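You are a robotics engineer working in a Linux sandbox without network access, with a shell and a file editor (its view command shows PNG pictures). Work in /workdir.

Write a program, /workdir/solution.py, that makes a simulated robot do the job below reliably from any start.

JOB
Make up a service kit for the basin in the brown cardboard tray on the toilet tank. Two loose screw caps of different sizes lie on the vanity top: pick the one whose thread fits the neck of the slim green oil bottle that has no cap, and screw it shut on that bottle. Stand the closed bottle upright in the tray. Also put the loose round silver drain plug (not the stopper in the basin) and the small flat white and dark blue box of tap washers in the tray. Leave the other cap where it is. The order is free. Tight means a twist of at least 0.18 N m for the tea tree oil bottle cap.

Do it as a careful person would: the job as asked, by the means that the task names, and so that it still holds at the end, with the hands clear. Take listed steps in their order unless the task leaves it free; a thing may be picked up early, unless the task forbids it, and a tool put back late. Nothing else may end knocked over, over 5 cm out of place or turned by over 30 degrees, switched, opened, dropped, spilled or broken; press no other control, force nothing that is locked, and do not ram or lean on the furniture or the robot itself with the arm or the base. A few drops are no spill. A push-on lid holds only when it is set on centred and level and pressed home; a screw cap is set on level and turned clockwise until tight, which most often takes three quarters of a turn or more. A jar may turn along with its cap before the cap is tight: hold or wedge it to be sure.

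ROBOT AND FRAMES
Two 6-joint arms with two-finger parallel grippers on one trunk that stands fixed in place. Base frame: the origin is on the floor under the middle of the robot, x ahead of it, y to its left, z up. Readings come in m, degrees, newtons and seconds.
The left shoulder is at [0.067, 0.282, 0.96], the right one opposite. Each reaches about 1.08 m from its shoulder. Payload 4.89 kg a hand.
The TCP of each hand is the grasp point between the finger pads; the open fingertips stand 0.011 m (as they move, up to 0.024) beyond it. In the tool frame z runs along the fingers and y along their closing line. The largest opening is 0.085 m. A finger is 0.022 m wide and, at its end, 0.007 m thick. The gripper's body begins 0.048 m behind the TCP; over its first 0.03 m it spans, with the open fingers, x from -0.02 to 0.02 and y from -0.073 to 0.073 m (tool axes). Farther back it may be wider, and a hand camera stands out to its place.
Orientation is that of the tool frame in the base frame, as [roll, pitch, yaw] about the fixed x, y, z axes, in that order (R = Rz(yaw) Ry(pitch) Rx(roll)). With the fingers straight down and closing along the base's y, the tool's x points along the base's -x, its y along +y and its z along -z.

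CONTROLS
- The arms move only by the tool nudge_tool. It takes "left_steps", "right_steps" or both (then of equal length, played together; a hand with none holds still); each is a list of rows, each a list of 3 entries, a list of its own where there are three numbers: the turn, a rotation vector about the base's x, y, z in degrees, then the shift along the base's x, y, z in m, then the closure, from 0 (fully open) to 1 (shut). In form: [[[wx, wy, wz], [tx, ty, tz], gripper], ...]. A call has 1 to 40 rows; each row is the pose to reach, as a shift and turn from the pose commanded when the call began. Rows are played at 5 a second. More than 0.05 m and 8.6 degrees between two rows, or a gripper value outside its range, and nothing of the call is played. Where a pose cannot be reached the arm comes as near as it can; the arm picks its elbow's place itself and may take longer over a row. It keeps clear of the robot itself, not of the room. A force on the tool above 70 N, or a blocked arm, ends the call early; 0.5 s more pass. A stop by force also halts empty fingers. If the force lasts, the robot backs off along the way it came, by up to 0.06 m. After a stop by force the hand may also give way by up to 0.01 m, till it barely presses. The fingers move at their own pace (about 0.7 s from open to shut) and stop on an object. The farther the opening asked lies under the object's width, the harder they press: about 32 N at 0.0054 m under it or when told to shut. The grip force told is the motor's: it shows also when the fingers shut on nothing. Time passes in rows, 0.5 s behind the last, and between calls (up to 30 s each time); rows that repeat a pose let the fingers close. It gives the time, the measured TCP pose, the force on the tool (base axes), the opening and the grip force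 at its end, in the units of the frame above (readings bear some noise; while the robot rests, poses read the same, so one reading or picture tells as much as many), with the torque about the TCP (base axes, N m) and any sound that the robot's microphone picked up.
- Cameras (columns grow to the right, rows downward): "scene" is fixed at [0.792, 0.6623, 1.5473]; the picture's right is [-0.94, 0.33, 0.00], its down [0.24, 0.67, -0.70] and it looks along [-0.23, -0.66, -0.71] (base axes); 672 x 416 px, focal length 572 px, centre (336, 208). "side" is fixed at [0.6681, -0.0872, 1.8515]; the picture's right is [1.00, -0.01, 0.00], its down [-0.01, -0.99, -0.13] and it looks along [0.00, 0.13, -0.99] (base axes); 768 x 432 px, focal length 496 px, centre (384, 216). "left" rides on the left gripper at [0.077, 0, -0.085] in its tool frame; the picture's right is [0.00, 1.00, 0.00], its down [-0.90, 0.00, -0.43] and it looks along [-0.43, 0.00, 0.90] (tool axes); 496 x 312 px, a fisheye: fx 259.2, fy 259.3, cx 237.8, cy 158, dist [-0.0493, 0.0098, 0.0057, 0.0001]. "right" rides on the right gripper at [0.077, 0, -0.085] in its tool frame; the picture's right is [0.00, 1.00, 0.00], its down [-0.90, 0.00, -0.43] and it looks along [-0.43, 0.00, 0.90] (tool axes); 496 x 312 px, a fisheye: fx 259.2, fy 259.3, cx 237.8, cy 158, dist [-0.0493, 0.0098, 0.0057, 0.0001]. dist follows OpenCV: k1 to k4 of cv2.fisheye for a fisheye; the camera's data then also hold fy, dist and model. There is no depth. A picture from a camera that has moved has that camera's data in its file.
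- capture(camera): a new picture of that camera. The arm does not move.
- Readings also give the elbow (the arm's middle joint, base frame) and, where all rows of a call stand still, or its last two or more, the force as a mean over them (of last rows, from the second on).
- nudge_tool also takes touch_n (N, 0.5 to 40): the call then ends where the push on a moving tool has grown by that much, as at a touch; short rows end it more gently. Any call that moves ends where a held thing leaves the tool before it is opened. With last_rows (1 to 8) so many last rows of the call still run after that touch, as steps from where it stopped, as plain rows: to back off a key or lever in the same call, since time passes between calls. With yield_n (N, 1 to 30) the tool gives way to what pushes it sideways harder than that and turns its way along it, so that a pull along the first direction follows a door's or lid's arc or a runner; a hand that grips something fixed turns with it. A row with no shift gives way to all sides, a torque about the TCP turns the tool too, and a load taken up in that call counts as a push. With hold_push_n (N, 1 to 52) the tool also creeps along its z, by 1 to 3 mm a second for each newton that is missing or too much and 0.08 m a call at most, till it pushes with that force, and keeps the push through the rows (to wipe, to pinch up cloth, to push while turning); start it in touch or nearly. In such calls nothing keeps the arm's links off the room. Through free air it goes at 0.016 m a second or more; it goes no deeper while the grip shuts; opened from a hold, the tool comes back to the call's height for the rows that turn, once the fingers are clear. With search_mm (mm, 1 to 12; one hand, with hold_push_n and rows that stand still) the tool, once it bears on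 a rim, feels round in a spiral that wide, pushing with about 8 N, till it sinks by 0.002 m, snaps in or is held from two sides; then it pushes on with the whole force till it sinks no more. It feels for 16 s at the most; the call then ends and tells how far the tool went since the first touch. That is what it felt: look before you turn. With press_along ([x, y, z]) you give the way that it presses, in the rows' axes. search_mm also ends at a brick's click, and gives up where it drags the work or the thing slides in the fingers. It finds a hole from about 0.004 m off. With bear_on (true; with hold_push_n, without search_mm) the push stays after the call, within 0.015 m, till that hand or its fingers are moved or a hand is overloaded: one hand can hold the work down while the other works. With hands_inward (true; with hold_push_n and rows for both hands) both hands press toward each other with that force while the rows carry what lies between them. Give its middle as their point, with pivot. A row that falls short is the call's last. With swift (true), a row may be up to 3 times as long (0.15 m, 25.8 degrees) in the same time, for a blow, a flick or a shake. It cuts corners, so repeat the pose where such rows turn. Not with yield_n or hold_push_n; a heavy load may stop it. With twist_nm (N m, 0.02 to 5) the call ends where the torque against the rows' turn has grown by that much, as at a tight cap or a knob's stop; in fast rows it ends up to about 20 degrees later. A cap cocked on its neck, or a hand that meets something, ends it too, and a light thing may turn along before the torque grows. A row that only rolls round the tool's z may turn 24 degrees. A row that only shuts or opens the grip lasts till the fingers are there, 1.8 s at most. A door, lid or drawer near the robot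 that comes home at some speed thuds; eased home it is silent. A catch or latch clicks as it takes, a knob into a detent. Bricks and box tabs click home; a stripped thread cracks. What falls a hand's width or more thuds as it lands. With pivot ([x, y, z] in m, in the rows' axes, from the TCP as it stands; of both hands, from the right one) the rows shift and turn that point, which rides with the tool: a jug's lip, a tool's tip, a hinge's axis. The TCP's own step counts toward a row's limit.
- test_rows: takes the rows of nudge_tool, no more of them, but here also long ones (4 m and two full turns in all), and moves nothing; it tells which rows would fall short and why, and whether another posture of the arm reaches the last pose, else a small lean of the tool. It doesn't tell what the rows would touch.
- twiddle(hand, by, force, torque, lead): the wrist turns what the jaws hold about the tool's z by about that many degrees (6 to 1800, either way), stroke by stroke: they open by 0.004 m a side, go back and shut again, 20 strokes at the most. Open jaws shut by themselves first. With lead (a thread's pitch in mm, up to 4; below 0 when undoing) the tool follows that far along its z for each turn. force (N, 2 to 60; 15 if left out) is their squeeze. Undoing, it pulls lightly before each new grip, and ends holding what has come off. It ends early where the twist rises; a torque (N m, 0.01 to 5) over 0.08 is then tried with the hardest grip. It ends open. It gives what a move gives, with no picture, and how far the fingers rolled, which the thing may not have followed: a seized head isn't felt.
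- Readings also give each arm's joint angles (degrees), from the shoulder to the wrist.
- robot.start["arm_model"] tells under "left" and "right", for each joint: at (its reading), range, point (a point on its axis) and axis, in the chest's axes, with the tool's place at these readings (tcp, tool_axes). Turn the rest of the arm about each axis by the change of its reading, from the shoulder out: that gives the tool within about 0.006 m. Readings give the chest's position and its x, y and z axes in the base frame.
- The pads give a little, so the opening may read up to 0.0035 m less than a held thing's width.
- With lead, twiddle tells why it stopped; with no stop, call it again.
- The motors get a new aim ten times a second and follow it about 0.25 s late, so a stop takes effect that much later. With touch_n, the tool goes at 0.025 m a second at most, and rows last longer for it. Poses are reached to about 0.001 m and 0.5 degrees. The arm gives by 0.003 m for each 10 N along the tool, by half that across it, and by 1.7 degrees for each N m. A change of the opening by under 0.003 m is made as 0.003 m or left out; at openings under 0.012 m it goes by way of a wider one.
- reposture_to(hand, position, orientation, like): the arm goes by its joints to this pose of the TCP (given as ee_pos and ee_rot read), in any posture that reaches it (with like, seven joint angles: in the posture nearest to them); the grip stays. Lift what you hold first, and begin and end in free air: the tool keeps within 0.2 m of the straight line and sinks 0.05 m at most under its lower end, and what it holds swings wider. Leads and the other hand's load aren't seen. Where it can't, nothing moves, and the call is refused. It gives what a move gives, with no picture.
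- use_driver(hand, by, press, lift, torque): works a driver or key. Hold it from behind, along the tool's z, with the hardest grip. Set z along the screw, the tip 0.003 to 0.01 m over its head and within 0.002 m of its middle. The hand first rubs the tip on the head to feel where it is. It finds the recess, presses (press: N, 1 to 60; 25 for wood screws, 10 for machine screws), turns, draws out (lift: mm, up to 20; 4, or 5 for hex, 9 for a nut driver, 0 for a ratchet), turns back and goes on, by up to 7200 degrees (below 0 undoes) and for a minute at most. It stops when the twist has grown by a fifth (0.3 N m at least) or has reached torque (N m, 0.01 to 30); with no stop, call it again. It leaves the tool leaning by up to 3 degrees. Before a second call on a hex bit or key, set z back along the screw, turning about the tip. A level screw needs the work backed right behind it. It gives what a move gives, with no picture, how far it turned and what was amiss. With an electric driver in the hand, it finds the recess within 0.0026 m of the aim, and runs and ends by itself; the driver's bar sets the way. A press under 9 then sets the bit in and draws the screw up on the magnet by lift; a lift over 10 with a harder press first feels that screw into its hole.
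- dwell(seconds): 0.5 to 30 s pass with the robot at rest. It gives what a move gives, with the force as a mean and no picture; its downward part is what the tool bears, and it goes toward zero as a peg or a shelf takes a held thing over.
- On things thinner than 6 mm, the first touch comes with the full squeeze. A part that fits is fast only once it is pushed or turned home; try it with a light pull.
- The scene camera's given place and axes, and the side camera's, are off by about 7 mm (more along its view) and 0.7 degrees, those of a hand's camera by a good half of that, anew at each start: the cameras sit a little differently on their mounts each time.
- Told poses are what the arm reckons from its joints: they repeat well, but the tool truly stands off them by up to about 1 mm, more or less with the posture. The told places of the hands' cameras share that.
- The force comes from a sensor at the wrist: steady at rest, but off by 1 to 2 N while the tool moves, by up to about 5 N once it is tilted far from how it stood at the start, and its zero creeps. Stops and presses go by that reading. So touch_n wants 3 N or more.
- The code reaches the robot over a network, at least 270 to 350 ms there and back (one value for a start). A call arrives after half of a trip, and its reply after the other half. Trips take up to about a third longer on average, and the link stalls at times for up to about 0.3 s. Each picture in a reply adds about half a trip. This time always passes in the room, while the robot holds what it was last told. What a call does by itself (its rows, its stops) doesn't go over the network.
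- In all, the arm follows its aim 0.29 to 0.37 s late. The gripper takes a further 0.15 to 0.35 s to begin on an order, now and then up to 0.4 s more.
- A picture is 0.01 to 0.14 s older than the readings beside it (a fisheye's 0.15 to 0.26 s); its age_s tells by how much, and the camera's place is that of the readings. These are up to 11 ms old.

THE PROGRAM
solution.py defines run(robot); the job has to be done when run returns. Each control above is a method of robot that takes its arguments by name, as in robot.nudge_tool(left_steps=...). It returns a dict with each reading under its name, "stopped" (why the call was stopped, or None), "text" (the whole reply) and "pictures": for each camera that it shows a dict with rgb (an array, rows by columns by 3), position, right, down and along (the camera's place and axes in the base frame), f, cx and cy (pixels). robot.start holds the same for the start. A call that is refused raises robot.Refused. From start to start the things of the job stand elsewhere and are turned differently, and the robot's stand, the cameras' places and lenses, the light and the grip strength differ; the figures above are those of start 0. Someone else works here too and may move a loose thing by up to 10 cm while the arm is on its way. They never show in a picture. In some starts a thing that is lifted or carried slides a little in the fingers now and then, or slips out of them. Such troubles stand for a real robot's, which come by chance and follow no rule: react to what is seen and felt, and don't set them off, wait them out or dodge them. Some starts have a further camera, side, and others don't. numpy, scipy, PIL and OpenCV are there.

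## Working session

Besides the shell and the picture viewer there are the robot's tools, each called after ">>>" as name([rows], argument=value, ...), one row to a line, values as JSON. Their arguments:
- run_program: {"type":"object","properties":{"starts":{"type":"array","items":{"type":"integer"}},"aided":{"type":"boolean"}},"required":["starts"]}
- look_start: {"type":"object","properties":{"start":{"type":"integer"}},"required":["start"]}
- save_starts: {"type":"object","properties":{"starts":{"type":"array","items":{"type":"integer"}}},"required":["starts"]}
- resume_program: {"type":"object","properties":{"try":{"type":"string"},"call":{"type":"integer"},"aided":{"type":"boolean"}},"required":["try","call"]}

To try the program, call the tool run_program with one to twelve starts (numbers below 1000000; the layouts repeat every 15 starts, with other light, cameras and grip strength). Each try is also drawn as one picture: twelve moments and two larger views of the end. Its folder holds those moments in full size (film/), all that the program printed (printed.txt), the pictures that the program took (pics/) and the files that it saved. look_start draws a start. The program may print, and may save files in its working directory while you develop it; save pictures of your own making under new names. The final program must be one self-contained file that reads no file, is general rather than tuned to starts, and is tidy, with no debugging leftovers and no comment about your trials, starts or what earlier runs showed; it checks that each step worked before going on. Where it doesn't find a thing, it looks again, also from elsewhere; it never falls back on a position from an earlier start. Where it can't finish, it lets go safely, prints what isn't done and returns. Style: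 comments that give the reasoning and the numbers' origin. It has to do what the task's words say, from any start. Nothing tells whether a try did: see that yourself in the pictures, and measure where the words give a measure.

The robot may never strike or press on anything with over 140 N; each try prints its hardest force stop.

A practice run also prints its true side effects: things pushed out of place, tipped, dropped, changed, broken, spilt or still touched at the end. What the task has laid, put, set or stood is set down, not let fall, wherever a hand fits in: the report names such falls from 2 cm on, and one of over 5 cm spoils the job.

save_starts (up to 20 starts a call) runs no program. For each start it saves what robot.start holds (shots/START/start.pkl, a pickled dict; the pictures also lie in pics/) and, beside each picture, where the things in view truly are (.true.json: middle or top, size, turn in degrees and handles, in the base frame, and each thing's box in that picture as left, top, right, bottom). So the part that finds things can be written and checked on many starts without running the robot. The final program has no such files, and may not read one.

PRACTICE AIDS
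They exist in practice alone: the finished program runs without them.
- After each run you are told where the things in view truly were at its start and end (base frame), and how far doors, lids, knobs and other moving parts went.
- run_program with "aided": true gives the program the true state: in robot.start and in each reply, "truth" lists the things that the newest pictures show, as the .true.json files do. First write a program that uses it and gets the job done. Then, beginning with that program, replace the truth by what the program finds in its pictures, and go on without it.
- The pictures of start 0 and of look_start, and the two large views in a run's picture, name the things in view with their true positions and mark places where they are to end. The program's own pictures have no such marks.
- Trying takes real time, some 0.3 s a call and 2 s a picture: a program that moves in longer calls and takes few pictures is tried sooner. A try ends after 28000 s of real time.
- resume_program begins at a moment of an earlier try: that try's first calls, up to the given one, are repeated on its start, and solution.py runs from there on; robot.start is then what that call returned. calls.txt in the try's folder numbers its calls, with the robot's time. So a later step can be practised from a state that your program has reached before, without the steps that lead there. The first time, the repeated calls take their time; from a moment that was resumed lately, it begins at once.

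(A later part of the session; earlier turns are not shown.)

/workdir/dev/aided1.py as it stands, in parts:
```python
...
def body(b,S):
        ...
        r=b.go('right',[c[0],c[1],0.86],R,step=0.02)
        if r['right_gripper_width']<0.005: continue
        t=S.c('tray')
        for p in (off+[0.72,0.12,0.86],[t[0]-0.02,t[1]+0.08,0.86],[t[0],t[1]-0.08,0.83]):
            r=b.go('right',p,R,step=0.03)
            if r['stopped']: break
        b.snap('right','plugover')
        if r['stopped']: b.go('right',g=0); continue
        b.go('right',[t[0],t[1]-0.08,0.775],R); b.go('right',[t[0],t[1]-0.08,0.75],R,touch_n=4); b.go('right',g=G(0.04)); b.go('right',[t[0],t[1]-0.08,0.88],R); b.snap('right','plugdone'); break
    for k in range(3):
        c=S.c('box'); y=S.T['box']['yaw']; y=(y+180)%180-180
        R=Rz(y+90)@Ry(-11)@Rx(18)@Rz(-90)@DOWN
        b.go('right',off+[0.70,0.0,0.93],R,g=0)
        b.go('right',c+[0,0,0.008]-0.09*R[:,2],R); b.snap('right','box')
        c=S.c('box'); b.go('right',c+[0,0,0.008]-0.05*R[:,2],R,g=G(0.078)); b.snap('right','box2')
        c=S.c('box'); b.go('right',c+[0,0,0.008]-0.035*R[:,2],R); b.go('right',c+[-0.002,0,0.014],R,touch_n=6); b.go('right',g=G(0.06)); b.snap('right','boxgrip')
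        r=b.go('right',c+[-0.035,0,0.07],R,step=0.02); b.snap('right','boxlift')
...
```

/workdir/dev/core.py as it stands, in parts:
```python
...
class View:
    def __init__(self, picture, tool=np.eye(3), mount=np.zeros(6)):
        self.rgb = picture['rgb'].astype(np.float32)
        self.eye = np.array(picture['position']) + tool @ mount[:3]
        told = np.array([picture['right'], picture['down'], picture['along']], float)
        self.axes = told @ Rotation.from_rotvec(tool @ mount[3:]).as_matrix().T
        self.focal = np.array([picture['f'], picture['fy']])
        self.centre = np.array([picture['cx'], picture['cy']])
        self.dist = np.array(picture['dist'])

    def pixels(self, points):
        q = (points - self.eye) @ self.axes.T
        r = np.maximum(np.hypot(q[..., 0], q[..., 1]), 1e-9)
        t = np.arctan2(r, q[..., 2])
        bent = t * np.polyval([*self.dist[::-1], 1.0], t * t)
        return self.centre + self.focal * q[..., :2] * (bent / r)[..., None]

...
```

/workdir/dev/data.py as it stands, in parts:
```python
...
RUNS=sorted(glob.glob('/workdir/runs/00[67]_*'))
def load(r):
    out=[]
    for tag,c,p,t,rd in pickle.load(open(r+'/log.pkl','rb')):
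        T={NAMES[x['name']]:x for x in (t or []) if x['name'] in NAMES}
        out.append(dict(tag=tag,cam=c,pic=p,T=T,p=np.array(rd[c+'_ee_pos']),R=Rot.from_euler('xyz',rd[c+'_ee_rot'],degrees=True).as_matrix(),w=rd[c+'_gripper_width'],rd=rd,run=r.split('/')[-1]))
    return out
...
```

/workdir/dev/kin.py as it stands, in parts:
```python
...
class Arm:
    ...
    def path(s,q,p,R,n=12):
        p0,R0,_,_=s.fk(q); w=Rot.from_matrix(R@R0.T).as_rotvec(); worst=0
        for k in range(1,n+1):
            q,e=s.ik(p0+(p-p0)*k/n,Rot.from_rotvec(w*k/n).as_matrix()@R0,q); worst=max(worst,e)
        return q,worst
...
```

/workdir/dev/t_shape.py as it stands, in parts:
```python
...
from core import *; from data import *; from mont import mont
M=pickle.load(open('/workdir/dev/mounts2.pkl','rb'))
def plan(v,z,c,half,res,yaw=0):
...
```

View /workdir/dev/v.png

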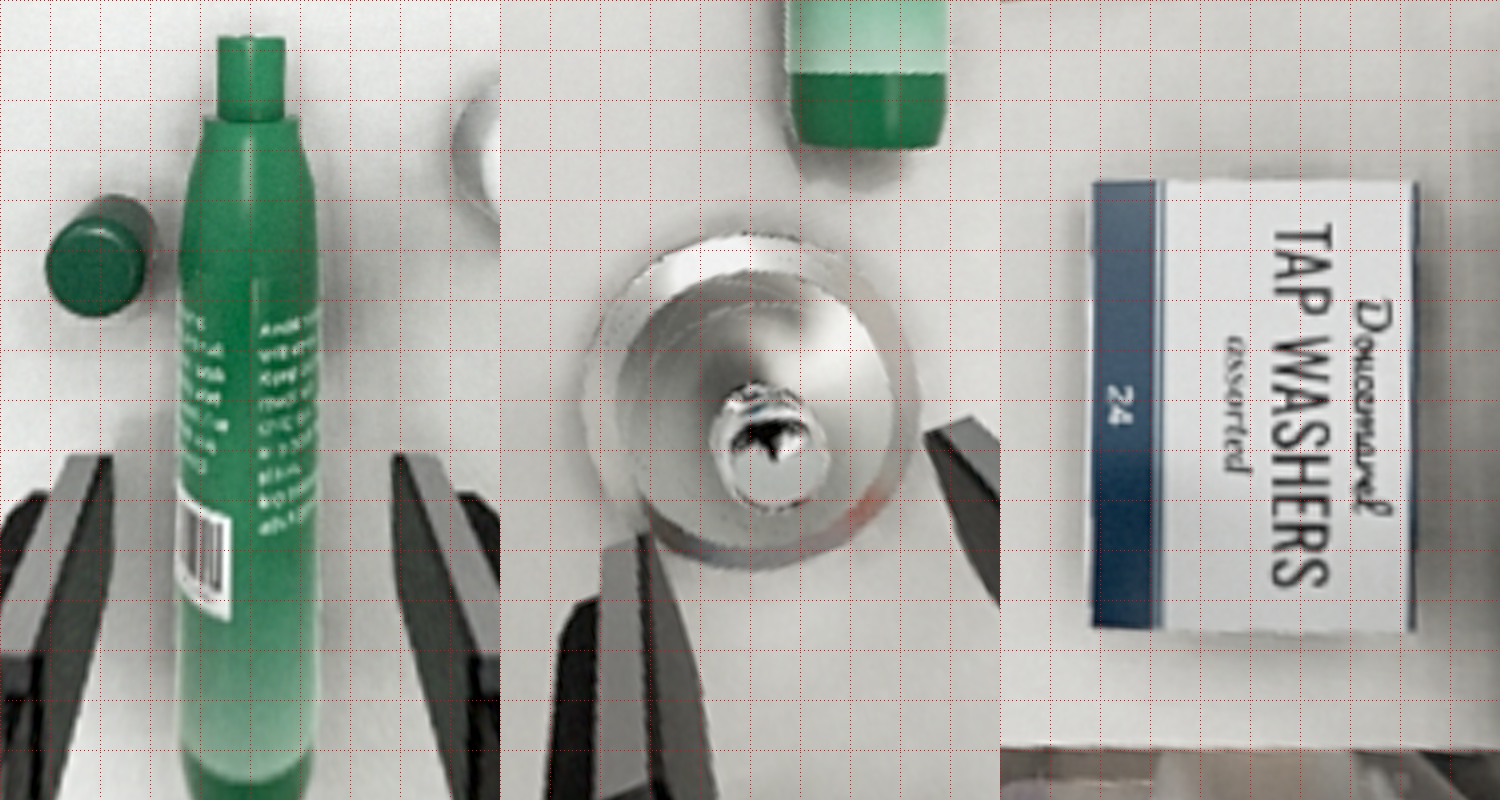

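```bash
cd /workdir; cat > dev/t_room.py <<'E'
import sys; sys.path.insert(0,'/workdir/dev')
from core import *; from data import *; from mont import mont
M=pickle.load(open('/workdir/dev/mounts2.pkl','rb'))
def plan(v,z,lo,hi,res,grid=0.05):
    a=np.arange(lo[0],hi[0],res); b=np.arange(lo[1],hi[1],res)
    g=np.stack(np.meshgrid(a,b,indexing='ij'),-1)
    uv=v.pixels(np.concatenate([g,np.full(g.shape[:2]+(1,),z)],-1)).astype(np.float32)
    im=cv2.remap(v.rgb,uv[...,0],uv[...,1],cv2.INTER_CUBIC)
    im=np.clip(255*(np.clip(im,0,255)[...,::-1]/255)**0.8,0,255).astype(np.uint8).copy()
    for k in range(0,im.shape[0],int(round(grid/res))): im[k,::4]=(0,0,255); cv2.putText(im,'%.2f'%a[k],(0,k+10),0,0.4,(255,0,0))
    for k in range(0,im.shape[1],int(round(grid/res))): im[::4,k]=(0,0,255); cv2.putText(im,'%.2f'%b[k],(k,22),0,0.4,(255,0,0))
    return im
L=load('/workdir/runs/007_start7'); V=lambda e:View(e['pic'],e['R'],M[e['run'],e['cam']]); g=lambda t:[e for e in L if e['tag']==t][0]
print(g('tray')['T']['tray'])
a=plan(V(g('survey')),0.78,(0.35,0.0),(0.95,0.6),0.001)
b=plan(V(g('box')),0.78,(0.65,0.05),(0.95,0.35),0.0005,0.02)
c=plan(V(g('plugdone')),0.755,(0.72,-0.36),(1.02,-0.04),0.0005,0.02)
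cv2.imwrite('/workdir/dev/v.png',np.hstack([a,b,c]))
E
python dev/t_room.py; grep -h -i "test_rows" -r runs/*/calls.txt | head -3; ls runs/007_start7 runs/007_start7/pics | head -20
```

```text
{'name': 'bulb tray', 'centre': [0.875, -0.2, 0.737], 'size': [0.3, 0.16, 0.035], 'yaw': -90.0, 'tilt': 0, 'foot_top_z': [0.72, 0.755]}
1 0.2 s test_rows
2 0.6 s test_rows
1 0.2 s test_rows
runs/007_start7:
calls.txt
film
film.png
hist.pkl
log.pkl
out.txt
pics
printed.txt
solution.py

runs/007_start7/pics:
000_left.json
000_left.png
000_right.json
000_right.png
000_scene.json
000_scene.png
000_side.json
000_side.pngTraceback (most recent call last):
  File "/workdir/dev/t_room.py", line 18, in <module>
    cv2.imwrite('/workdir/dev/v.png',np.hstack([a,b,c]))
                                     ~~~~~~~~~^^^^^^^^^
    return _nx.concatenate(arrs, 1, dtype=dtype, casting=casting)
           ~~~~~~~~~~~~~~~^^^^^^^^^^^^^^^^^^^^^^^^^^^^^^^^^^^^^^^
ValueError: all the input array dimensions except for the concatenation axis must match exactly, but along dimension 0, the array at index 0 has size 600 and the array at index 2 has size 601
```

View /workdir/dev/v.png

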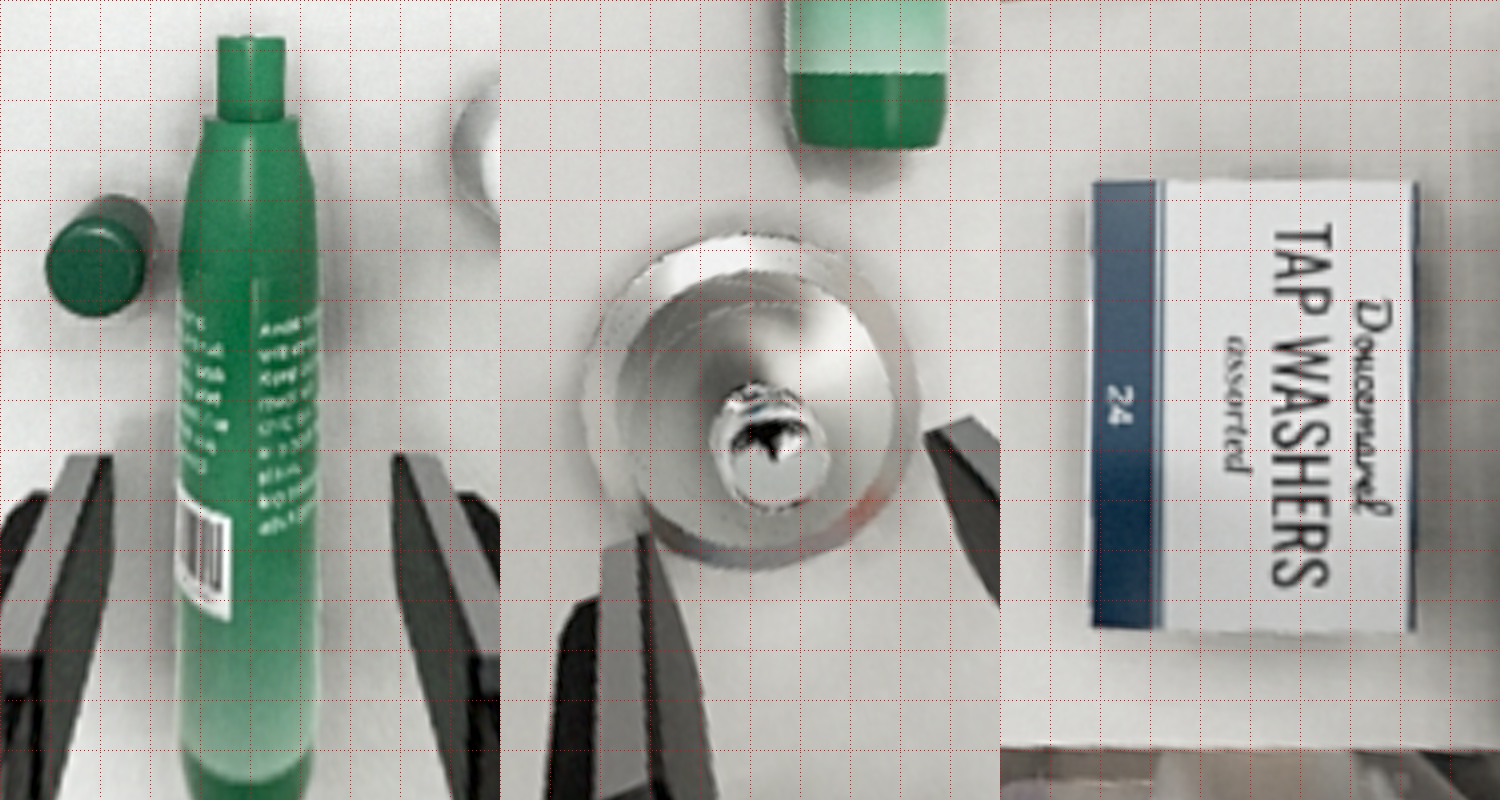

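```bash
cd /workdir; sed -i 's/np.hstack(\[a,b,c\])/np.hstack([a[:600],b[:600],c[:600]])/' dev/t_room.py; python dev/t_room.py; grep -h "test_rows\|reach" runs/00[2-5]*/printed.txt | head -5 | cut -c1-600
```

```text
{'name': 'bulb tray', 'centre': [0.875, -0.2, 0.737], 'size': [0.3, 0.16, 0.035], 'yaw': -90.0, 'tilt': 0, 'foot_top_z': [0.72, 0.755]}
{'stopped': None, 'text': 'right hand would fall short: row 2 (row 2: joint 3 at its end (1 is at the shoulder); short by 0.174 m and 0.0 degrees; no clear posture reaches the last pose from here)', 'right hand would fall short': 'row 2 (row 2: joint 3 at its end (1 is at the shoulder); short by 0.174 m and 0.0 degrees; no clear posture reaches the last pose from here)', 'truth': [{'name': 'tea tree oil bottle', 'centre': [0.508, 0.18, 0.794], 'size': [0.028, 0.028, 0.145], 'yaw': -90.0, 'tilt': 90, 'foot_top_z': [0.78, 0.808]}, {'name': 'plug', 'centre': [0.647, 0.173, 0.793], 'size': [0.068,
{'stopped': None, 'text': 'every row is in reach', 'every row is in reach': '', 'truth': [{'name': 'tea tree oil bottle', 'centre': [0.508, 0.18, 0.794], 'size': [0.028, 0.028, 0.145], 'yaw': -90.0, 'tilt': 90, 'foot_top_z': [0.78, 0.808]}, {'name': 'plug', 'centre': [0.647, 0.173, 0.793], 'size': [0.068, 0.068, 0.027], 'yaw': 110.0, 'tilt': 0, 'foot_top_z': [0.78, 0.807], 'handles': [[0.647, 0.173, 0.802]]}, {'name': 'bulb tray', 'top': [0.875, -0.2, 0.723], 'size': [0.26, 0.13], 'yaw': -90.0}, {'name': 'tap washer box', 'centre': [0.765, 0.18, 0.792], 'size': [0.09, 0.065, 0.025], 'yaw': -90
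{'stopped': None, 'text': 'right hand would fall short: row 1, 2 (row 1: joint 3 at its end (1 is at the shoulder); short by 0.06 m and 0.0 degrees; no clear posture reaches the last pose from here)', 'right hand would fall short': 'row 1, 2 (row 1: joint 3 at its end (1 is at the shoulder); short by 0.06 m and 0.0 degrees; no clear posture reaches the last pose from here)', 'truth': [{'name': 'tea tree oil bottle', 'centre': [0.526, 0.191, 0.892], 'size': [0.028, 0.028, 0.145], 'yaw': -25.0, 'tilt': 0, 'foot_top_z': [0.819, 0.964]}, {'name': 'plug', 'centre': [0.647, 0.173, 0.793], 'size': [0
{'stopped': None, 'text': 'every row is in reach', 'every row is in reach': '', 'truth': [{'name': 'tea tree oil bottle', 'centre': [0.526, 0.191, 0.892], 'size': [0.028, 0.028, 0.145], 'yaw': -25.0, 'tilt': 0, 'foot_top_z': [0.819, 0.964]}, {'name': 'plug', 'centre': [0.647, 0.173, 0.793], 'size': [0.068, 0.068, 0.027], 'yaw': 110.0, 'tilt': 0, 'foot_top_z': [0.78, 0.807], 'handles': [[0.647, 0.173, 0.802]]}, {'name': 'bulb tray', 'top': [0.875, -0.2, 0.723], 'size': [0.26, 0.13], 'yaw': -90.0}, {'name': 'tap washer box', 'centre': [0.765, 0.18, 0.792], 'size': [0.09, 0.065, 0.025], 'yaw': -9
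```

View /workdir/dev/v.png

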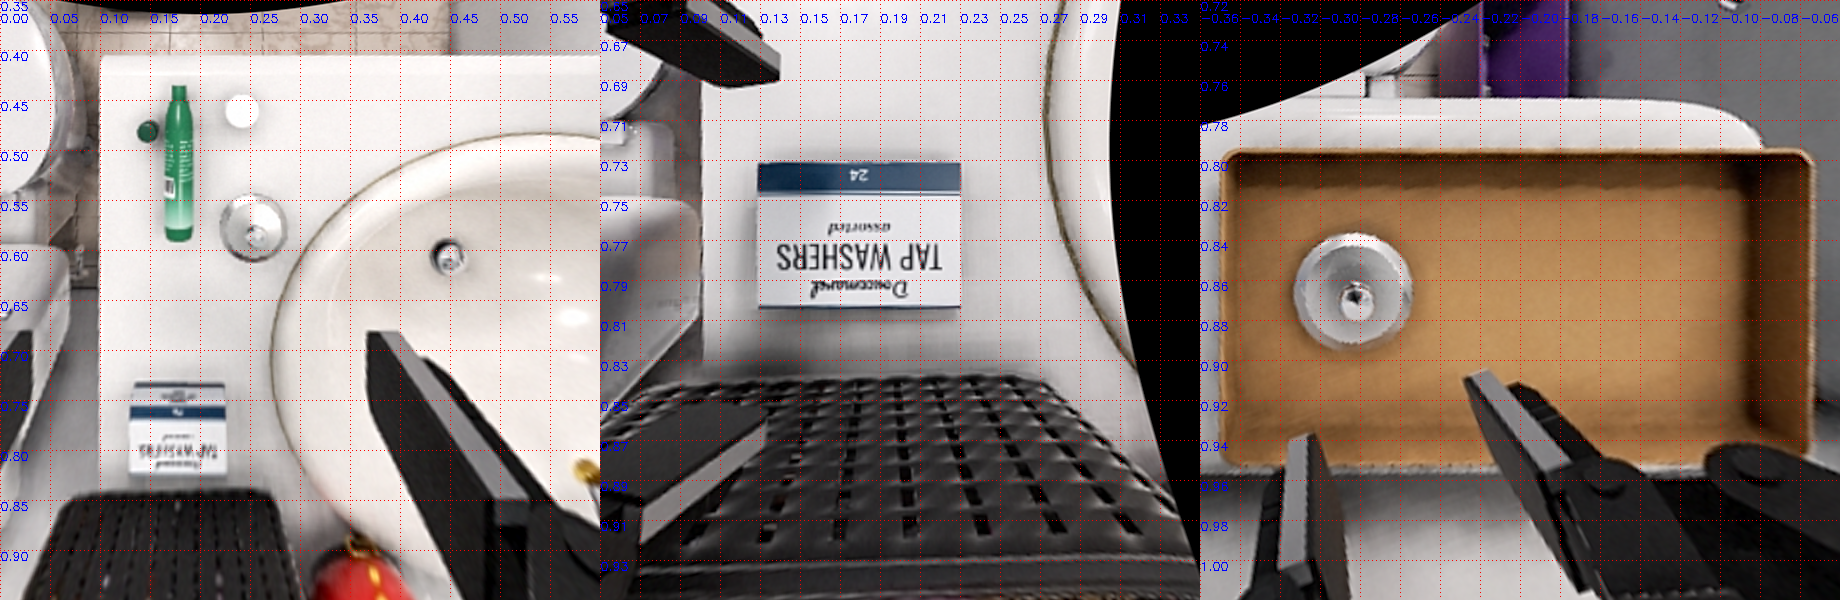

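```bash
cd /workdir; mkdir -p src; cat > src/a_head.py <<'E'
"""Make up the service kit: drain plug, washer box and the capped oil bottle go into the tray.

The right hand puts the plug and the box in the tray. The left hand stands the bottle on the
vanity and holds it while the right hand screws the small cap on and then carries it over.
Everything is found with the two hand cameras, by fitting the things' outlines to edges in the
pictures. Every pick and every set-down is checked, and begun again from a fresh look if it failed.

Lengths are in m, angles in degrees, places in the base frame unless said otherwise.
"""

import itertools
from dataclasses import dataclass, field, replace

import cv2
import numpy as np
from scipy import ndimage
from scipy.spatial.transform import Rotation

# Heights of the furniture and sizes of the things, as measured on them.
TOP = 0.780                 # vanity top
TRAY_FLOOR = 0.723
TRAY_RIM = 0.755
TRAY_HALF = np.array([0.080, 0.150])        # at the rim; the walls slope in by 0.010
BASKET_FOOT = 0.434         # from the vanity's front edge
BOX_HALF = np.array([0.0325, 0.045])
BOX_HEIGHT = 0.025
PLUG_RADIUS = 0.034
PLUG_HEIGHT = 0.027
BOTTLE_RADIUS = 0.0137
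BOTTLE_LENGTH = 0.145
CLOSED_LENGTH = 0.150       # with the cap tight
CAP_RADIUS = 0.0098
CAP_HEIGHT = 0.020
CAP_SEAT = 0.012            # how far the cap slips over the neck before the thread takes
FULL_OPENING = 0.085

X, Y, Z = np.eye(3)
DOWN = np.diag([-1.0, 1.0, -1.0])           # fingers down, closing along y, camera towards -x


class Setback(Exception):
    """A step did not work; it may be begun again from a fresh look."""


class Stuck(Exception):
    """There is no safe way to go on with this part of the job."""


def turn(axis, degrees):
    return Rotation.from_rotvec(np.radians(degrees) * axis).as_matrix()


def unit(v):
    return v / np.linalg.norm(v, axis=-1, keepdims=True)


def wrap(degrees):
    return (degrees + 180) % 360 - 180


def bearing(v):
    return np.degrees(np.arctan2(v[1], v[0]))


def rotation_between(start, end):
    return Rotation.from_matrix(end @ start.T).as_rotvec(degrees=True)


def along_edges(corners, spacing):
    """Points along a polyline, at most `spacing` apart."""
    return np.concatenate([np.linspace(a, b, 2 + int(np.linalg.norm(b - a) / spacing))
                           for a, b in zip(corners[:-1], corners[1:])])


@dataclass(frozen=True)
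class Thing:
    """What was seen: the kind, the point of the support under its middle, and its turn about z."""
    kind: str
    at: np.ndarray
    yaw: float = 0.0

    def world(self, points):
        return np.asarray(points) @ turn(Z, self.yaw).T + self.at

    def local(self, points):
        return (np.asarray(points) - self.at) @ turn(Z, self.yaw)

    def moved(self, dx, dy, dyaw=0.0):
        return replace(self, at=self.at + [dx, dy, 0], yaw=wrap(self.yaw + dyaw))


# ------------------------------------------------------------------------------------------------
# The hand's shape, in the tool frame
# ------------------------------------------------------------------------------------------------

def fingertip(opening):
    """How far the tips stand beyond the TCP: they swing out from 0.011 to 0.024 as they shut."""
    return np.interp(opening, [0.028, 0.040, 0.065, FULL_OPENING], [0.024, 0.023, 0.018, 0.011])


def prism(x0, x1, section):
    """Points on the sides of a (y, z) section drawn out from x0 to x1."""
    rim = along_edges(np.array(section + section[:1], float), 0.008)
    return np.array([(x, *p) for x in np.linspace(x0, x1, 3) for p in rim])


def finger_parts(opening):
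    """Pad, pad carrier and links of each finger; the knuckles span 0.073 a side when open."""
    pad, tip, knuckle = opening / 2, fingertip(opening), 0.048 + 0.29 * opening
    one = [prism(-0.011, 0.011, [(pad, tip), (pad + 0.0075, tip), (pad + 0.0075, tip - 0.041), (pad, tip - 0.041)]),
           prism(-0.011, 0.011, [(pad + 0.004, tip - 0.011), (pad + 0.013, tip - 0.011), (pad + 0.018, tip - 0.045),
                                 (pad + 0.004, tip - 0.045)]),
           prism(-0.020, 0.020, [(pad, tip - 0.040), (pad + 0.016, tip - 0.038), (knuckle, -0.045), (knuckle, -0.093),
                                 (0.008, -0.093), (0.008, -0.075)])]
    return one + [part * [1, -1, 1] for part in one]


def slab(x0, x1, half_y, z0, z1):
    return prism(x0, x1, [(-half_y, z0), (half_y, z0), (half_y, z1), (-half_y, z1)])


HAND_BODY = np.concatenate([
    slab(-0.038, 0.038, 0.038, -0.075, -0.160),     # palm
    slab(-0.065, -0.038, 0.020, -0.070, -0.120),    # cable block opposite the camera
    slab(0.057, 0.100, 0.020, -0.075, -0.125),      # camera
    slab(-0.050, 0.050, 0.050, -0.160, -0.260),     # wrist
])


def hand_points(opening):
    return np.concatenate(finger_parts(opening) + [HAND_BODY])
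E
cat > src/b_see.py <<'E'


# ------------------------------------------------------------------------------------------------
# Seeing
# ------------------------------------------------------------------------------------------------

class View:
    """One picture of a fisheye hand camera, with its geometry and its colour channels."""

    def __init__(self, picture, tcp, tool, opening, mount):
        self.tcp, self.tool, self.opening = tcp, tool, opening
        self.eye = np.array(picture['position']) + tool @ mount
        self.axes = np.array([picture['right'], picture['down'], picture['along']])
        self.focal = np.array([picture['f'], picture['fy']])
        self.centre = np.array([picture['cx'], picture['cy']])
        self.lens = [*picture['dist'][::-1], 1.0]

        # The palest quarter of any view here is white enamel: scale it to 200 to undo cast and exposure.
        rgb = picture['rgb'].astype(np.float32)
        pale = rgb.min(2)
        red, green, blue = np.moveaxis(rgb * 200 / rgb[pale >= np.percentile(pale, 75)].mean(0), 2, 0)
        self.channels = {'dark': -red, 'white': blue, 'green': green - np.maximum(red, blue),
                         'brown': red - blue, 'navy': blue - red}

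        self.hidden = np.zeros(pale.shape, np.uint8)
        for part in finger_parts(opening):
            seen = self.pixels(tcp + part @ tool.T)
            cv2.fillConvexPoly(self.hidden, cv2.convexHull(seen.round().astype(np.int32)), 1)
        self.hidden = cv2.dilate(self.hidden, np.ones((3, 3), np.uint8)) > 0

    def channel(self, name):
        """The channel, with NaN where the hand's own fingers are in the way."""
        return np.where(self.hidden, np.nan, self.channels[name])

    def pixels(self, points):
        q = (points - self.eye) @ self.axes.T
        off_axis = np.maximum(np.hypot(q[..., 0], q[..., 1]), 1e-9)
        angle = np.arctan2(off_axis, q[..., 2])
        radius = angle * np.polyval(self.lens, angle ** 2)
        return self.centre + self.focal * q[..., :2] * (radius / off_axis)[..., None]

    def values(self, name, points):
        return sample(self.channel(name), self.pixels(points))

    def silhouette(self, body):
        """The outline of a convex body as index pairs, clockwise in the picture."""
        q = (body - self.eye) @ self.axes.T
        flat = 1000 * q[:, :2] / np.maximum(q[:, 2:], 0.01)
        hull = cv2.convexHull(flat.astype(np.float32), returnPoints=False)[:, 0]
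        return np.stack([hull, np.roll(hull, -1)], 1)


def sample(image, pixels):
    return ndimage.map_coordinates(image, [pixels[..., 1], pixels[..., 0]], order=1, cval=np.nan)


def lathe(*profile):
    """Vertices of a body of revolution about z, from (height, radius) pairs."""
    angles = np.linspace(0, 2 * np.pi, 32, endpoint=False)
    return np.array([(r * np.cos(a), r * np.sin(a), z) for z, r in profile for a in angles])


def ring(z, radius):
    points = lathe((z, radius))
    return np.concatenate([points, points[:1]])


def rectangle(x0, x1, y0, y1, z):
    return np.array([(x0, y0, z), (x1, y0, z), (x1, y1, z), (x0, y1, z), (x0, y0, z)], float)


def laid(body, length, radius):
    """The body on its side, with its upper end towards +x."""
    return (body - length / 2 * Z) @ turn(Y, 90).T + radius * Z


@dataclass
class Pattern:
    """How a kind of thing shows: edges across which `channel` rises towards the inside."""
    channel: str
    level: float                                # height of the outline seen from above
    bodies: list = field(default_factory=list)  # convex parts, which show by their silhouettes
    lines: list = field(default_factory=list)   # polylines, inside on the left seen from above
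    yaws: tuple = (0,)                          # the turns to search
    signed: bool = True                         # chrome and white on white may show either way
    contrast: float = 8.0                       # least step of an edge, with white at 200
    quality: float = 0.6                        # least share of the outline that has to be found

    def __post_init__(self):
        self.vertices = np.concatenate(self.bodies + self.lines)

    def edges(self, vertices, outline):
        """Index pairs into the vertices, inside on the right as seen."""
        pairs, first = [], 0
        for body in self.bodies:
            pairs.append(first + outline(vertices[first:first + len(body)]))
            first += len(body)
        for line in self.lines:
            pairs.append(first + np.arange(len(line) - 1)[:, None] + [1, 0])
            first += len(line)
        return np.concatenate(pairs)

    def from_above(self):
        """Points of the outline every 4 mm, and the direction in which the inside lies at each."""
        def outline(body):
            hull = cv2.convexHull((1000 * body[:, :2]).astype(np.float32), clockwise=True, returnPoints=False)[:, 0]
            return np.stack([hull, np.roll(hull, -1)], 1)
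        start, end = self.vertices[self.edges(self.vertices, outline).T]
        which, share = spread_along(np.linalg.norm(end - start, axis=1), 0.004)
        way = (end - start)[which]
        return start[which] + share * way, np.arctan2(way[:, 1], way[:, 0]) - np.pi / 2


def spread_along(lengths, spacing):
    """Even stations over a chain of edges: on which edge each lies, and how far along it."""
    ends = np.cumsum(lengths)
    stations = np.arange(spacing / 2, ends[-1], spacing)
    which = np.searchsorted(ends, stations)
    return which, (1 - (ends[which] - stations) / lengths[which])[:, None]


BODY = lathe((0, 0.012), (0.005, BOTTLE_RADIUS), (0.105, BOTTLE_RADIUS), (0.116, 0.0126), (0.128, 0.0096))
NECK = lathe((0.129, 0.0068), (BOTTLE_LENGTH, 0.0068))
CAP = lathe((0, CAP_RADIUS), (0.0185, CAP_RADIUS), (CAP_HEIGHT, 0.0086))
CAP_ON = CAP + (CLOSED_LENGTH - CAP_HEIGHT) * Z
ALL_ROUND = tuple(range(-180, 180, 5))
PATTERNS = {
    # The vanity's frame has its origin at the front right corner; the basket's foot ends the white top.
    'vanity': Pattern('white', 0, yaws=tuple(range(-10, 11)), quality=0.45,
                      lines=[np.array([(0, 0.30, 0), (0, 0, 0), (0.42, 0, 0)]),
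                             np.array([(BASKET_FOOT, 0.01, 0), (BASKET_FOOT, 0.15, 0)])]),
    'basket': Pattern('white', 0, lines=[np.array([(0, -0.06, 0), (0, 0.07, 0)])], contrast=15, quality=0.4),
    'tray': Pattern('brown', TRAY_RIM - TRAY_FLOOR, yaws=tuple(range(-45, 46, 3)), quality=0.5,
                    bodies=[np.concatenate([rectangle(-x, x, -y, y, z)[:4] for (x, y), z in
                                            [(TRAY_HALF, TRAY_RIM - TRAY_FLOOR), (TRAY_HALF - 0.008, -0.003)]])]),
    # The plug's rim, and the crease where its dome begins.
    'plug': Pattern('dark', 0.006, lines=[ring(0.004, PLUG_RADIUS), ring(0.009, 0.0275)], signed=False,
                    contrast=6, quality=0.5),
    # The dark blue stripe along one side of the lid, and the thin line along the other.
    'box': Pattern('dark', BOX_HEIGHT, yaws=ALL_ROUND, contrast=12,
                   lines=[rectangle(-BOX_HALF[0], -0.020, -BOX_HALF[1], BOX_HALF[1], BOX_HEIGHT),
                          np.array([(0.031, BOX_HALF[1], BOX_HEIGHT), (0.031, -BOX_HALF[1], BOX_HEIGHT)])]),
    # The mouthwash cap is 0.035 wide: far too wide for the 0.0136 neck, which the green one just covers.
    'wide cap': Pattern('white', CAP_HEIGHT, lines=[ring(CAP_HEIGHT, 0.016)], contrast=4),
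    'cap': Pattern('green', CAP_RADIUS, bodies=[CAP], contrast=5),
    'lying cap': Pattern('green', CAP_RADIUS, bodies=[laid(CAP, CAP_HEIGHT, CAP_RADIUS)], contrast=5,
                         yaws=tuple(range(-90, 90, 15))),
    'lying bottle': Pattern('green', BOTTLE_RADIUS, yaws=ALL_ROUND, contrast=5, quality=0.5,
                            bodies=[laid(part, BOTTLE_LENGTH, BOTTLE_RADIUS) for part in (BODY, NECK)]),
    'lying closed bottle': Pattern('green', BOTTLE_RADIUS, yaws=ALL_ROUND, contrast=5, quality=0.5,
                                   bodies=[laid(part, BOTTLE_LENGTH, BOTTLE_RADIUS) for part in (BODY, CAP_ON)]),
    'bottle': Pattern('green', 0.12, bodies=[BODY, NECK], contrast=5, quality=0.5),
    'closed bottle': Pattern('green', 0.12, bodies=[BODY, CAP_ON], contrast=5, quality=0.5),
}


def fit_edges(view, image, pattern, place, spread, reaches=(6, 4, 2, 2)):
    """Pull a pattern onto the edges in the image.

    `place` turns a vector of corrections into the pattern's vertices; `spread` is how large each
    correction is likely to be. Each round looks `reach` pixels to both sides of the outline.
    Returns the corrections, the share of the visible outline that lies on an edge, and the share
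    of the outline that is visible.
    """
    spread = np.array(spread, float)
    x = np.zeros(len(spread))
    for reach in reaches:
        vertices = place(x)
        pairs = pattern.edges(vertices, view.silhouette)
        start, end = view.pixels(vertices)[pairs.T]
        lengths = np.linalg.norm(end - start, axis=1) + 1e-9
        which, share = spread_along(lengths, min(max(1.5, lengths.sum() / 300), lengths.sum()))

        def stations(x, share=share):
            a, b = place(x)[pairs[which].T]
            return view.pixels(a + share * (b - a))

        here = stations(x)
        along = unit(stations(x, share + 0.01) - here + 1e-12)
        inward = along[:, ::-1] * [-1, 1]
        offsets = np.arange(-reach, reach + 0.1, 0.25)
        across = here[:, None] + offsets[:, None] * inward[:, None]
        rise = sum(side * sample(image, across + (0.75 * side * inward + k * along)[:, None])
                   for side in (1, -1) for k in (-1, 0, 1)) / 3
        visible = np.isfinite(rise[:, np.abs(offsets) <= 1]).all(1)
        rise = np.nan_to_num(rise if pattern.signed else np.abs(rise))
        strongest = np.argmax(rise * (1 - 0.3 * (offsets / reach) ** 2), 1)
        peak = rise[np.arange(len(here)), strongest]
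        crest = np.maximum(rise - 0.6 * peak[:, None], 0) * (np.abs(offsets - offsets[strongest, None]) < 1.1)
        miss = (crest * offsets).sum(1) / (crest.sum(1) + 1e-9)
        found = visible & (peak > pattern.contrast)

        slopes = np.stack([((stations(x + 0.01 * d) - here) * inward).sum(1) / 0.01 for d in np.diag(spread)], 1)
        step = np.zeros(len(x))
        for power in (1, 1, 2, 2, 2):           # stray edges are weighted down harder each time
            weighted = slopes.T * found / (1 + ((miss - slopes @ step) / (0.3 * reach)) ** 2) ** power
            step = np.linalg.solve(weighted @ slopes + np.eye(len(x)), weighted @ miss - x / spread)
        x = x + step * spread
    on_edge = found & (np.abs(miss - slopes @ step) < 1.2)
    return x, on_edge.sum() / max(visible.sum(), 1), visible.mean()


def refine(view, thing, reaches=(6, 4, 2, 2)):
    """The thing where its outline fits best on its support, with the fit's two shares."""
    pattern = PATTERNS[thing.kind]
    x, quality, visible = fit_edges(view, view.channel(pattern.channel), pattern,
                                    lambda x: thing.moved(*x).world(pattern.vertices), [0.005, 0.005, 4], reaches)
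    return thing.moved(*x), quality, visible


def candidates(view, kind, around, radius, count=6):
    """The places near `around` where the edges of a top-down map run most like the pattern's."""
    pattern, cell = PATTERNS[kind], 0.002
    points, inside = pattern.from_above()
    margin = 2 + int(np.linalg.norm(points[:, :2], axis=1).max() / cell)
    half = int(radius / cell)
    steps = cell * np.arange(-half - margin, half + margin + 1)
    grid = np.stack(np.meshgrid(steps, steps, [pattern.level], indexing='ij'), -1)[:, :, 0] + around
    dx, dy = (ndimage.gaussian_filter(np.nan_to_num(d), 1.0) for d in np.gradient(view.values(pattern.channel, grid)))
    # An edge counts by its direction, and by its strength only up to a limit, so that print cannot outvote
    # an outline. Doubling the angles makes dark-to-light and light-to-dark the same.
    fold = 1 if pattern.signed else 2
    strength = np.hypot(dx, dy)
    edges = (strength / (strength + pattern.contrast / 2) * np.exp(1j * fold * np.arctan2(dy, dx))).astype(np.complex64)
    size = 2 * half + 1
    best, best_yaw = np.full((size, size), -1.0), np.zeros((size, size))
    for yaw in pattern.yaws:
        cells = margin + np.round(points @ turn(Z, yaw).T / cell).astype(int)
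        phases = np.exp(-1j * fold * (inside + np.radians(yaw))).astype(np.complex64)
        score = sum(edges[i:i + size, j:j + size] * phase for (i, j, _), phase in zip(cells, phases)).real / len(cells)
        best_yaw[score > best] = yaw
        best = np.maximum(best, score)
    peaks = np.argwhere((best == ndimage.maximum_filter(best, 7)) & (best > 0.1))
    peaks = sorted(peaks, key=lambda p: -best[tuple(p)])[:count]
    return [Thing(kind, around + [(i - half) * cell, (j - half) * cell, 0], best_yaw[i, j]) for i, j in peaks]


def patch(view, thing, name, x0, x1, y0, y1, z):
    """The visible values of a channel on a rectangle that lies on the thing."""
    grid = np.stack(np.meshgrid(np.linspace(x0, x1, 9), np.linspace(y0, y1, 25), [z]), -1).reshape(-1, 3)
    values = view.values(name, thing.world(grid))
    return values[np.isfinite(values)] if np.isfinite(values).any() else np.zeros(1)


def looks_right(view, thing):
    """What lies inside the outline tells the thing from look-alikes."""
    if thing.kind == 'box':
        # Across the lid: the blue stripe, a blank strip, then black lettering on the same white.
        stripe, blank, letters = (-patch(view, thing, 'dark', x0, x1, -0.033, 0.033, BOX_HEIGHT)
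                                  for x0, x1 in [(-0.030, -0.022), (-0.014, -0.008), (0.004, 0.014)])
        white = np.percentile(blank, 20)
        return (np.median(patch(view, thing, 'navy', -0.030, -0.022, -0.04, 0.04, BOX_HEIGHT)) > 10
                and np.median(stripe) < 0.6 * white and np.percentile(letters, 15) < 0.85 * white
                and np.percentile(letters, 90) > 0.65 * white)
    if thing.kind == 'plug':
        # Chrome has no colour of its own, and the knob mirrors both light and dark.
        colour = [np.median(np.abs(patch(view, thing, name, -0.02, 0.02, -0.02, 0.02, 0.01)))
                  for name in ('brown', 'green')]
        return max(colour) < 30 and np.ptp(patch(view, thing, 'dark', -0.008, 0.008, -0.008, 0.008, 0.02)) > 40
    if thing.kind == 'wide cap':
        top = patch(view, thing, 'white', -0.009, 0.009, -0.009, 0.009, CAP_HEIGHT)
        return top.min() > 150 and top.std() < 8
    if thing.kind in ('cap', 'lying cap'):
        # The cap is a darker green than any part of the bottle.
        return (np.median(patch(view, thing, 'green', -0.005, 0.005, -0.005, 0.005, 0.012)) > 6
                and np.median(patch(view, thing, 'dark', -0.005, 0.005, -0.005, 0.005, 0.012)) > -70)
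    return True


def spot(view, kinds, around, radius, allowed=lambda thing: True):
    """The best sighting of any of the kinds within `radius` of the point on a support, or None."""
    best, best_score = None, 0.0
    for kind in kinds:
        for guess in filter(allowed, candidates(view, kind, around, radius)):
            thing, quality, visible = refine(view, guess)
            score = quality * (1 + visible)
            if quality > PATTERNS[kind].quality and visible > 0.55 and score > best_score and looks_right(view, thing):
                best, best_score = thing, score
    return best


def mount_error(view):
    """Where the camera really sits, from how it sees its own finger pads at an opening of 0.04.

    The told place is off by several mm, and the cap fits its neck within 1 mm. The pads' outline
    (measured on the gripper) is fixed to the TCP, so this makes the camera true right at the grip.
    """
    pad, near, tip = view.opening / 2 - 0.00015, 0.0098, 0.0197
    left = np.array([(near, pad + 0.0072, tip - 0.007), (near, pad + 0.0072, tip), (near, pad, tip), (-near, pad, tip),
                     (-near, pad, tip - 0.0365), (-near, pad + 0.003, tip - 0.0365)])
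    pads = Pattern('dark', 0, lines=[left, (left * [1, -1, 1])[::-1]], contrast=15)
    fits = []
    for guess in itertools.product((0, -0.005, 0.005), repeat=3):
        x, quality, _ = fit_edges(view, view.channels['dark'], pads,
                                  lambda x: view.tcp + (pads.vertices - guess - x) @ view.tool.T,
                                  [0.004] * 3, (12, 8, 5, 3, 2, 2))
        fits.append((quality, guess + x))
        if quality > 0.95:
            break
    quality, error = max(fits, key=lambda fit: fit[0])
    return error if quality > 0.85 else None
E
cat > dev/t_see.py <<'E'
import sys,time; sys.path.insert(0,'/workdir/dev')
from data import *
exec(open('/workdir/src/a_head.py').read()+open('/workdir/src/b_see.py').read())
KIND={'tray':['tray'],'plug':['plug'],'box':['box'],'cap':['cap','lying cap'],'wcap':['wide cap'],'bot':['lying bottle'],'vanity':['vanity']}
def mounts(L):
    M={}
    for cam in('left','right'):
        e=[e for e in L if e['cam']==cam and e['tag'] in('cap','bot')][0]
        M[cam]=mount_error(View(e['pic'],e['p'],e['R'],e['w'],np.zeros(3)))
    return M
def truth(e,k,L):
    if k=='vanity':
        t=L[3]['T']['tray']; c=np.array(t.get('top',t.get('centre'))); return np.array([c[0]-0.47,c[1]+0.3,TOP]),0
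    if k not in e['T']: return None
    t=e['T'][k]
    if k=='tray': c=np.array(t.get('top',t.get('centre'))); return np.array([c[0],c[1],TRAY_FLOOR]),t['yaw']+90
    z=t['foot_top_z'][0]
    if min(abs(z-TOP),abs(z-TRAY_FLOOR))>0.0015 or (k=='bot' and t['tilt']!=90): return None
    return np.array([*t['centre'][:2],TOP if z>0.75 else TRAY_FLOOR]),t['yaw']+(-90 if k=='bot' else 90)
if __name__=='__main__':
  TAGS={'vanity':'survey survey2 rsurvey','tray':'tray plugover plugdone boxover boxdone botover final','plug':'survey rsurvey plug plug2 plugdone final botdone','box':'survey rsurvey box box2 boxdone final botdone','cap':'survey rsurvey survey2 bot bot2 cap0 cap cap2','wcap':'survey rsurvey survey2 bot cap0','bot':'survey rsurvey survey2 bot bot2 cal0 cal1'}
  D={r:load(r) for r in RUNS if '006_start2' not in r}; MM={r:mounts(L) for r,L in D.items()}
  for k in sys.argv[1].split(','):
    for tag in TAGS[k].split():
        out=[];fails=[];t0=time.time()
        for r,L in D.items():
            for n,e in enumerate(L):
                if e['tag']!=tag: continue
                tr=truth(e,k,L)
                if tr is None: continue
                v=View(e['pic'],e['p'],e['R'],e['w'],MM[r][e['cam']])
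                th=spot(v,KIND[k],tr[0]+[0.021,-0.013,0],0.15)
                t2,q,vis=refine(v,Thing(KIND[k][0],tr[0],tr[1]))
                if th is None or np.linalg.norm(th.at-tr[0])>0.012 or th.kind!=KIND[k][0]: fails.append((e['run'][4:],n,None if th is None else (th.kind,np.round(th.at-tr[0],3).tolist()),round(float(q),2),round(float(vis),2),bool(looks_right(v,t2)))); continue
                out.append(np.r_[1000*(th.at-tr[0])[:2],wrap(th.yaw-tr[1]) if k in('tray','box','bot','vanity') else 0,refine(v,th)[1:]])
        out=np.array(out).reshape(-1,5)
        print(k,tag,len(out),'mean',out.mean(0),'sd',out.std(0)[:3],'minq',out.min(0)[3:] if len(out) else '','t%.1f'%((time.time()-t0)/max(1,len(out)+len(fails))),fails)
E
python dev/t_see.py vanity,tray,plug 2>&1 | tail -30
```

```text
/workdir/dev/t_see.py:37: RuntimeWarning: Mean of empty slice.
  print(k,tag,len(out),'mean',out.mean(0),'sd',out.std(0)[:3],'minq',out.min(0)[3:] if len(out) else '','t%.1f'%((time.time()-t0)/max(1,len(out)+len(fails))),fails)
numpy/_core/_methods.py:136: RuntimeWarning: invalid value encountered in divide
  ret = um.true_divide(
numpy/_core/_methods.py:222: RuntimeWarning: Degrees of freedom <= 0 for slice
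  ret = _var(a, axis=axis, dtype=dtype, out=out, ddof=ddof,
numpy/_core/_methods.py:180: RuntimeWarning: invalid value encountered in divide
  arrmean = um.true_divide(arrmean, div, out=arrmean,
numpy/_core/_methods.py:211: RuntimeWarning: invalid value encountered in divide
  ret = um.true_divide(
vanity survey 9 mean [-0.16 -2.05 -0.05  0.97  0.91] sd [2.33 1.68 0.29] minq [0.9  0.63] t0.3 [('start10', 0, ('vanity', [-0.021, -0.001, 0.0]), 0.89, 1.0, True), ('start4', 0, ('vanity', [-0.022, -0.002, 0.0]), 0.97, 1.0, True)]
vanity survey2 10 mean [ 0.53 -1.88 -0.07  0.97  0.94] sd [1.86 1.28 0.27] minq [0.9  0.59] t0.3 [('start2', 16, None, 0.98, 0.44, True), ('start4', 23, ('vanity', [-0.018, -0.001, 0.0]), 0.92, 0.87, True)]
vanity rsurvey 11 mean [ 2.95 -0.63 -0.17  0.97  0.88] sd [1.08 1.74 0.34] minq [0.94 0.69] t0.3 []
tray tray 11 mean [-2.29  0.04  0.06  0.71  0.85] sd [3.45 1.47 0.56] minq [0.61 0.79] t0.3 []
tray plugover 11 mean [-0.21  0.19  0.    0.89  0.74] sd [0.64 0.61 0.35] minq [0.76 0.72] t0.3 []
tray plugdone 11 mean [-0.44 -0.19 -0.01  0.93  0.79] sd [0.6  0.78 0.34] minq [0.81 0.77] t0.3 []
tray boxover 0 mean [nan nan nan nan nan] sd [nan nan nan] minq  t0.3 [('start0', 14, None, 0.73, 0.42, True), ('start10', 17, None, 0.93, 0.43, True), ('start3', 14, None, 0.94, 0.42, True), ('start1', 14, None, 0.94, 0.46, True), ('start11', 14, None, 0.93, 0.48, True), ('start13', 14, None, 0.93, 0.41, True), ('start2', 14, None, 0.93, 0.43, True), ('start4', 21, None, 0.94, 0.42, True), ('start5', 14, None, 0.94, 0.46, True), ('start7', 14, None, 0.87, 0.41, True), ('start8', 14, None, 0.95, 0.47, True)]
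tray boxdone 10 mean [-0.79  0.17 -0.22  0.96  0.62] sd [1.2  0.93 0.28] minq [0.92 0.56] t0.3 [('start0', 15, ('tray', [-0.0, 0.041, 0.0]), 0.93, 0.54, True)]
tray botover 11 mean [-0.77  0.02 -0.06  0.91  0.96] sd [0.8  1.37 0.36] minq [0.79 0.94] t0.3 []
tray final 11 mean [-4.07  0.02 -0.14  0.66  0.85] sd [3.14 1.61 0.43] minq [0.62 0.81] t0.3 []
plug survey 9 mean [-1.31 -0.8   0.    0.77  1.  ] sd [1.68 1.2  0.  ] minq [0.66 1.  ] t0.1 [('start3', 0, ('plug', [0.157, -0.079, 0.0]), 0.62, 1.0, True), ('start1', 0, ('plug', [0.126, -0.052, 0.0]), 0.51, 1.0, True)]
plug rsurvey 11 mean [-0.48 -0.66  0.    0.82  1.  ] sd [1.03 1.73 0.  ] minq [0.74 1.  ] t0.1 []
plug plug 13 mean [ 0.41 -0.26  0.    0.87  1.  ] sd [0.59 0.65 0.  ] minq [0.76 1.  ] t0.1 []
plug plug2 13 mean [0.49 0.02 0.   0.72 0.94] sd [0.66 0.72 0.  ] minq [0.65 0.89] t0.1 []
plug plugdone 9 mean [-0.12 -0.79  0.    0.86  1.  ] sd [1.07 2.13 0.  ] minq [0.54 1.  ] t0.1 [('start11', 9, None, 0.96, 1.0, True), ('start5', 9, None, 0.91, 1.0, True)]
plug final 11 mean [-0.65 -0.85  0.    0.76  1.  ] sd [1.17 1.45 0.  ] minq [0.7 1. ] t0.1 []
plug botdone 11 mean [-0.31 -0.62  0.    0.9   1.  ] sd [0.91 1.19 0.  ] minq [0.85 1.  ] t0.1 []
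```

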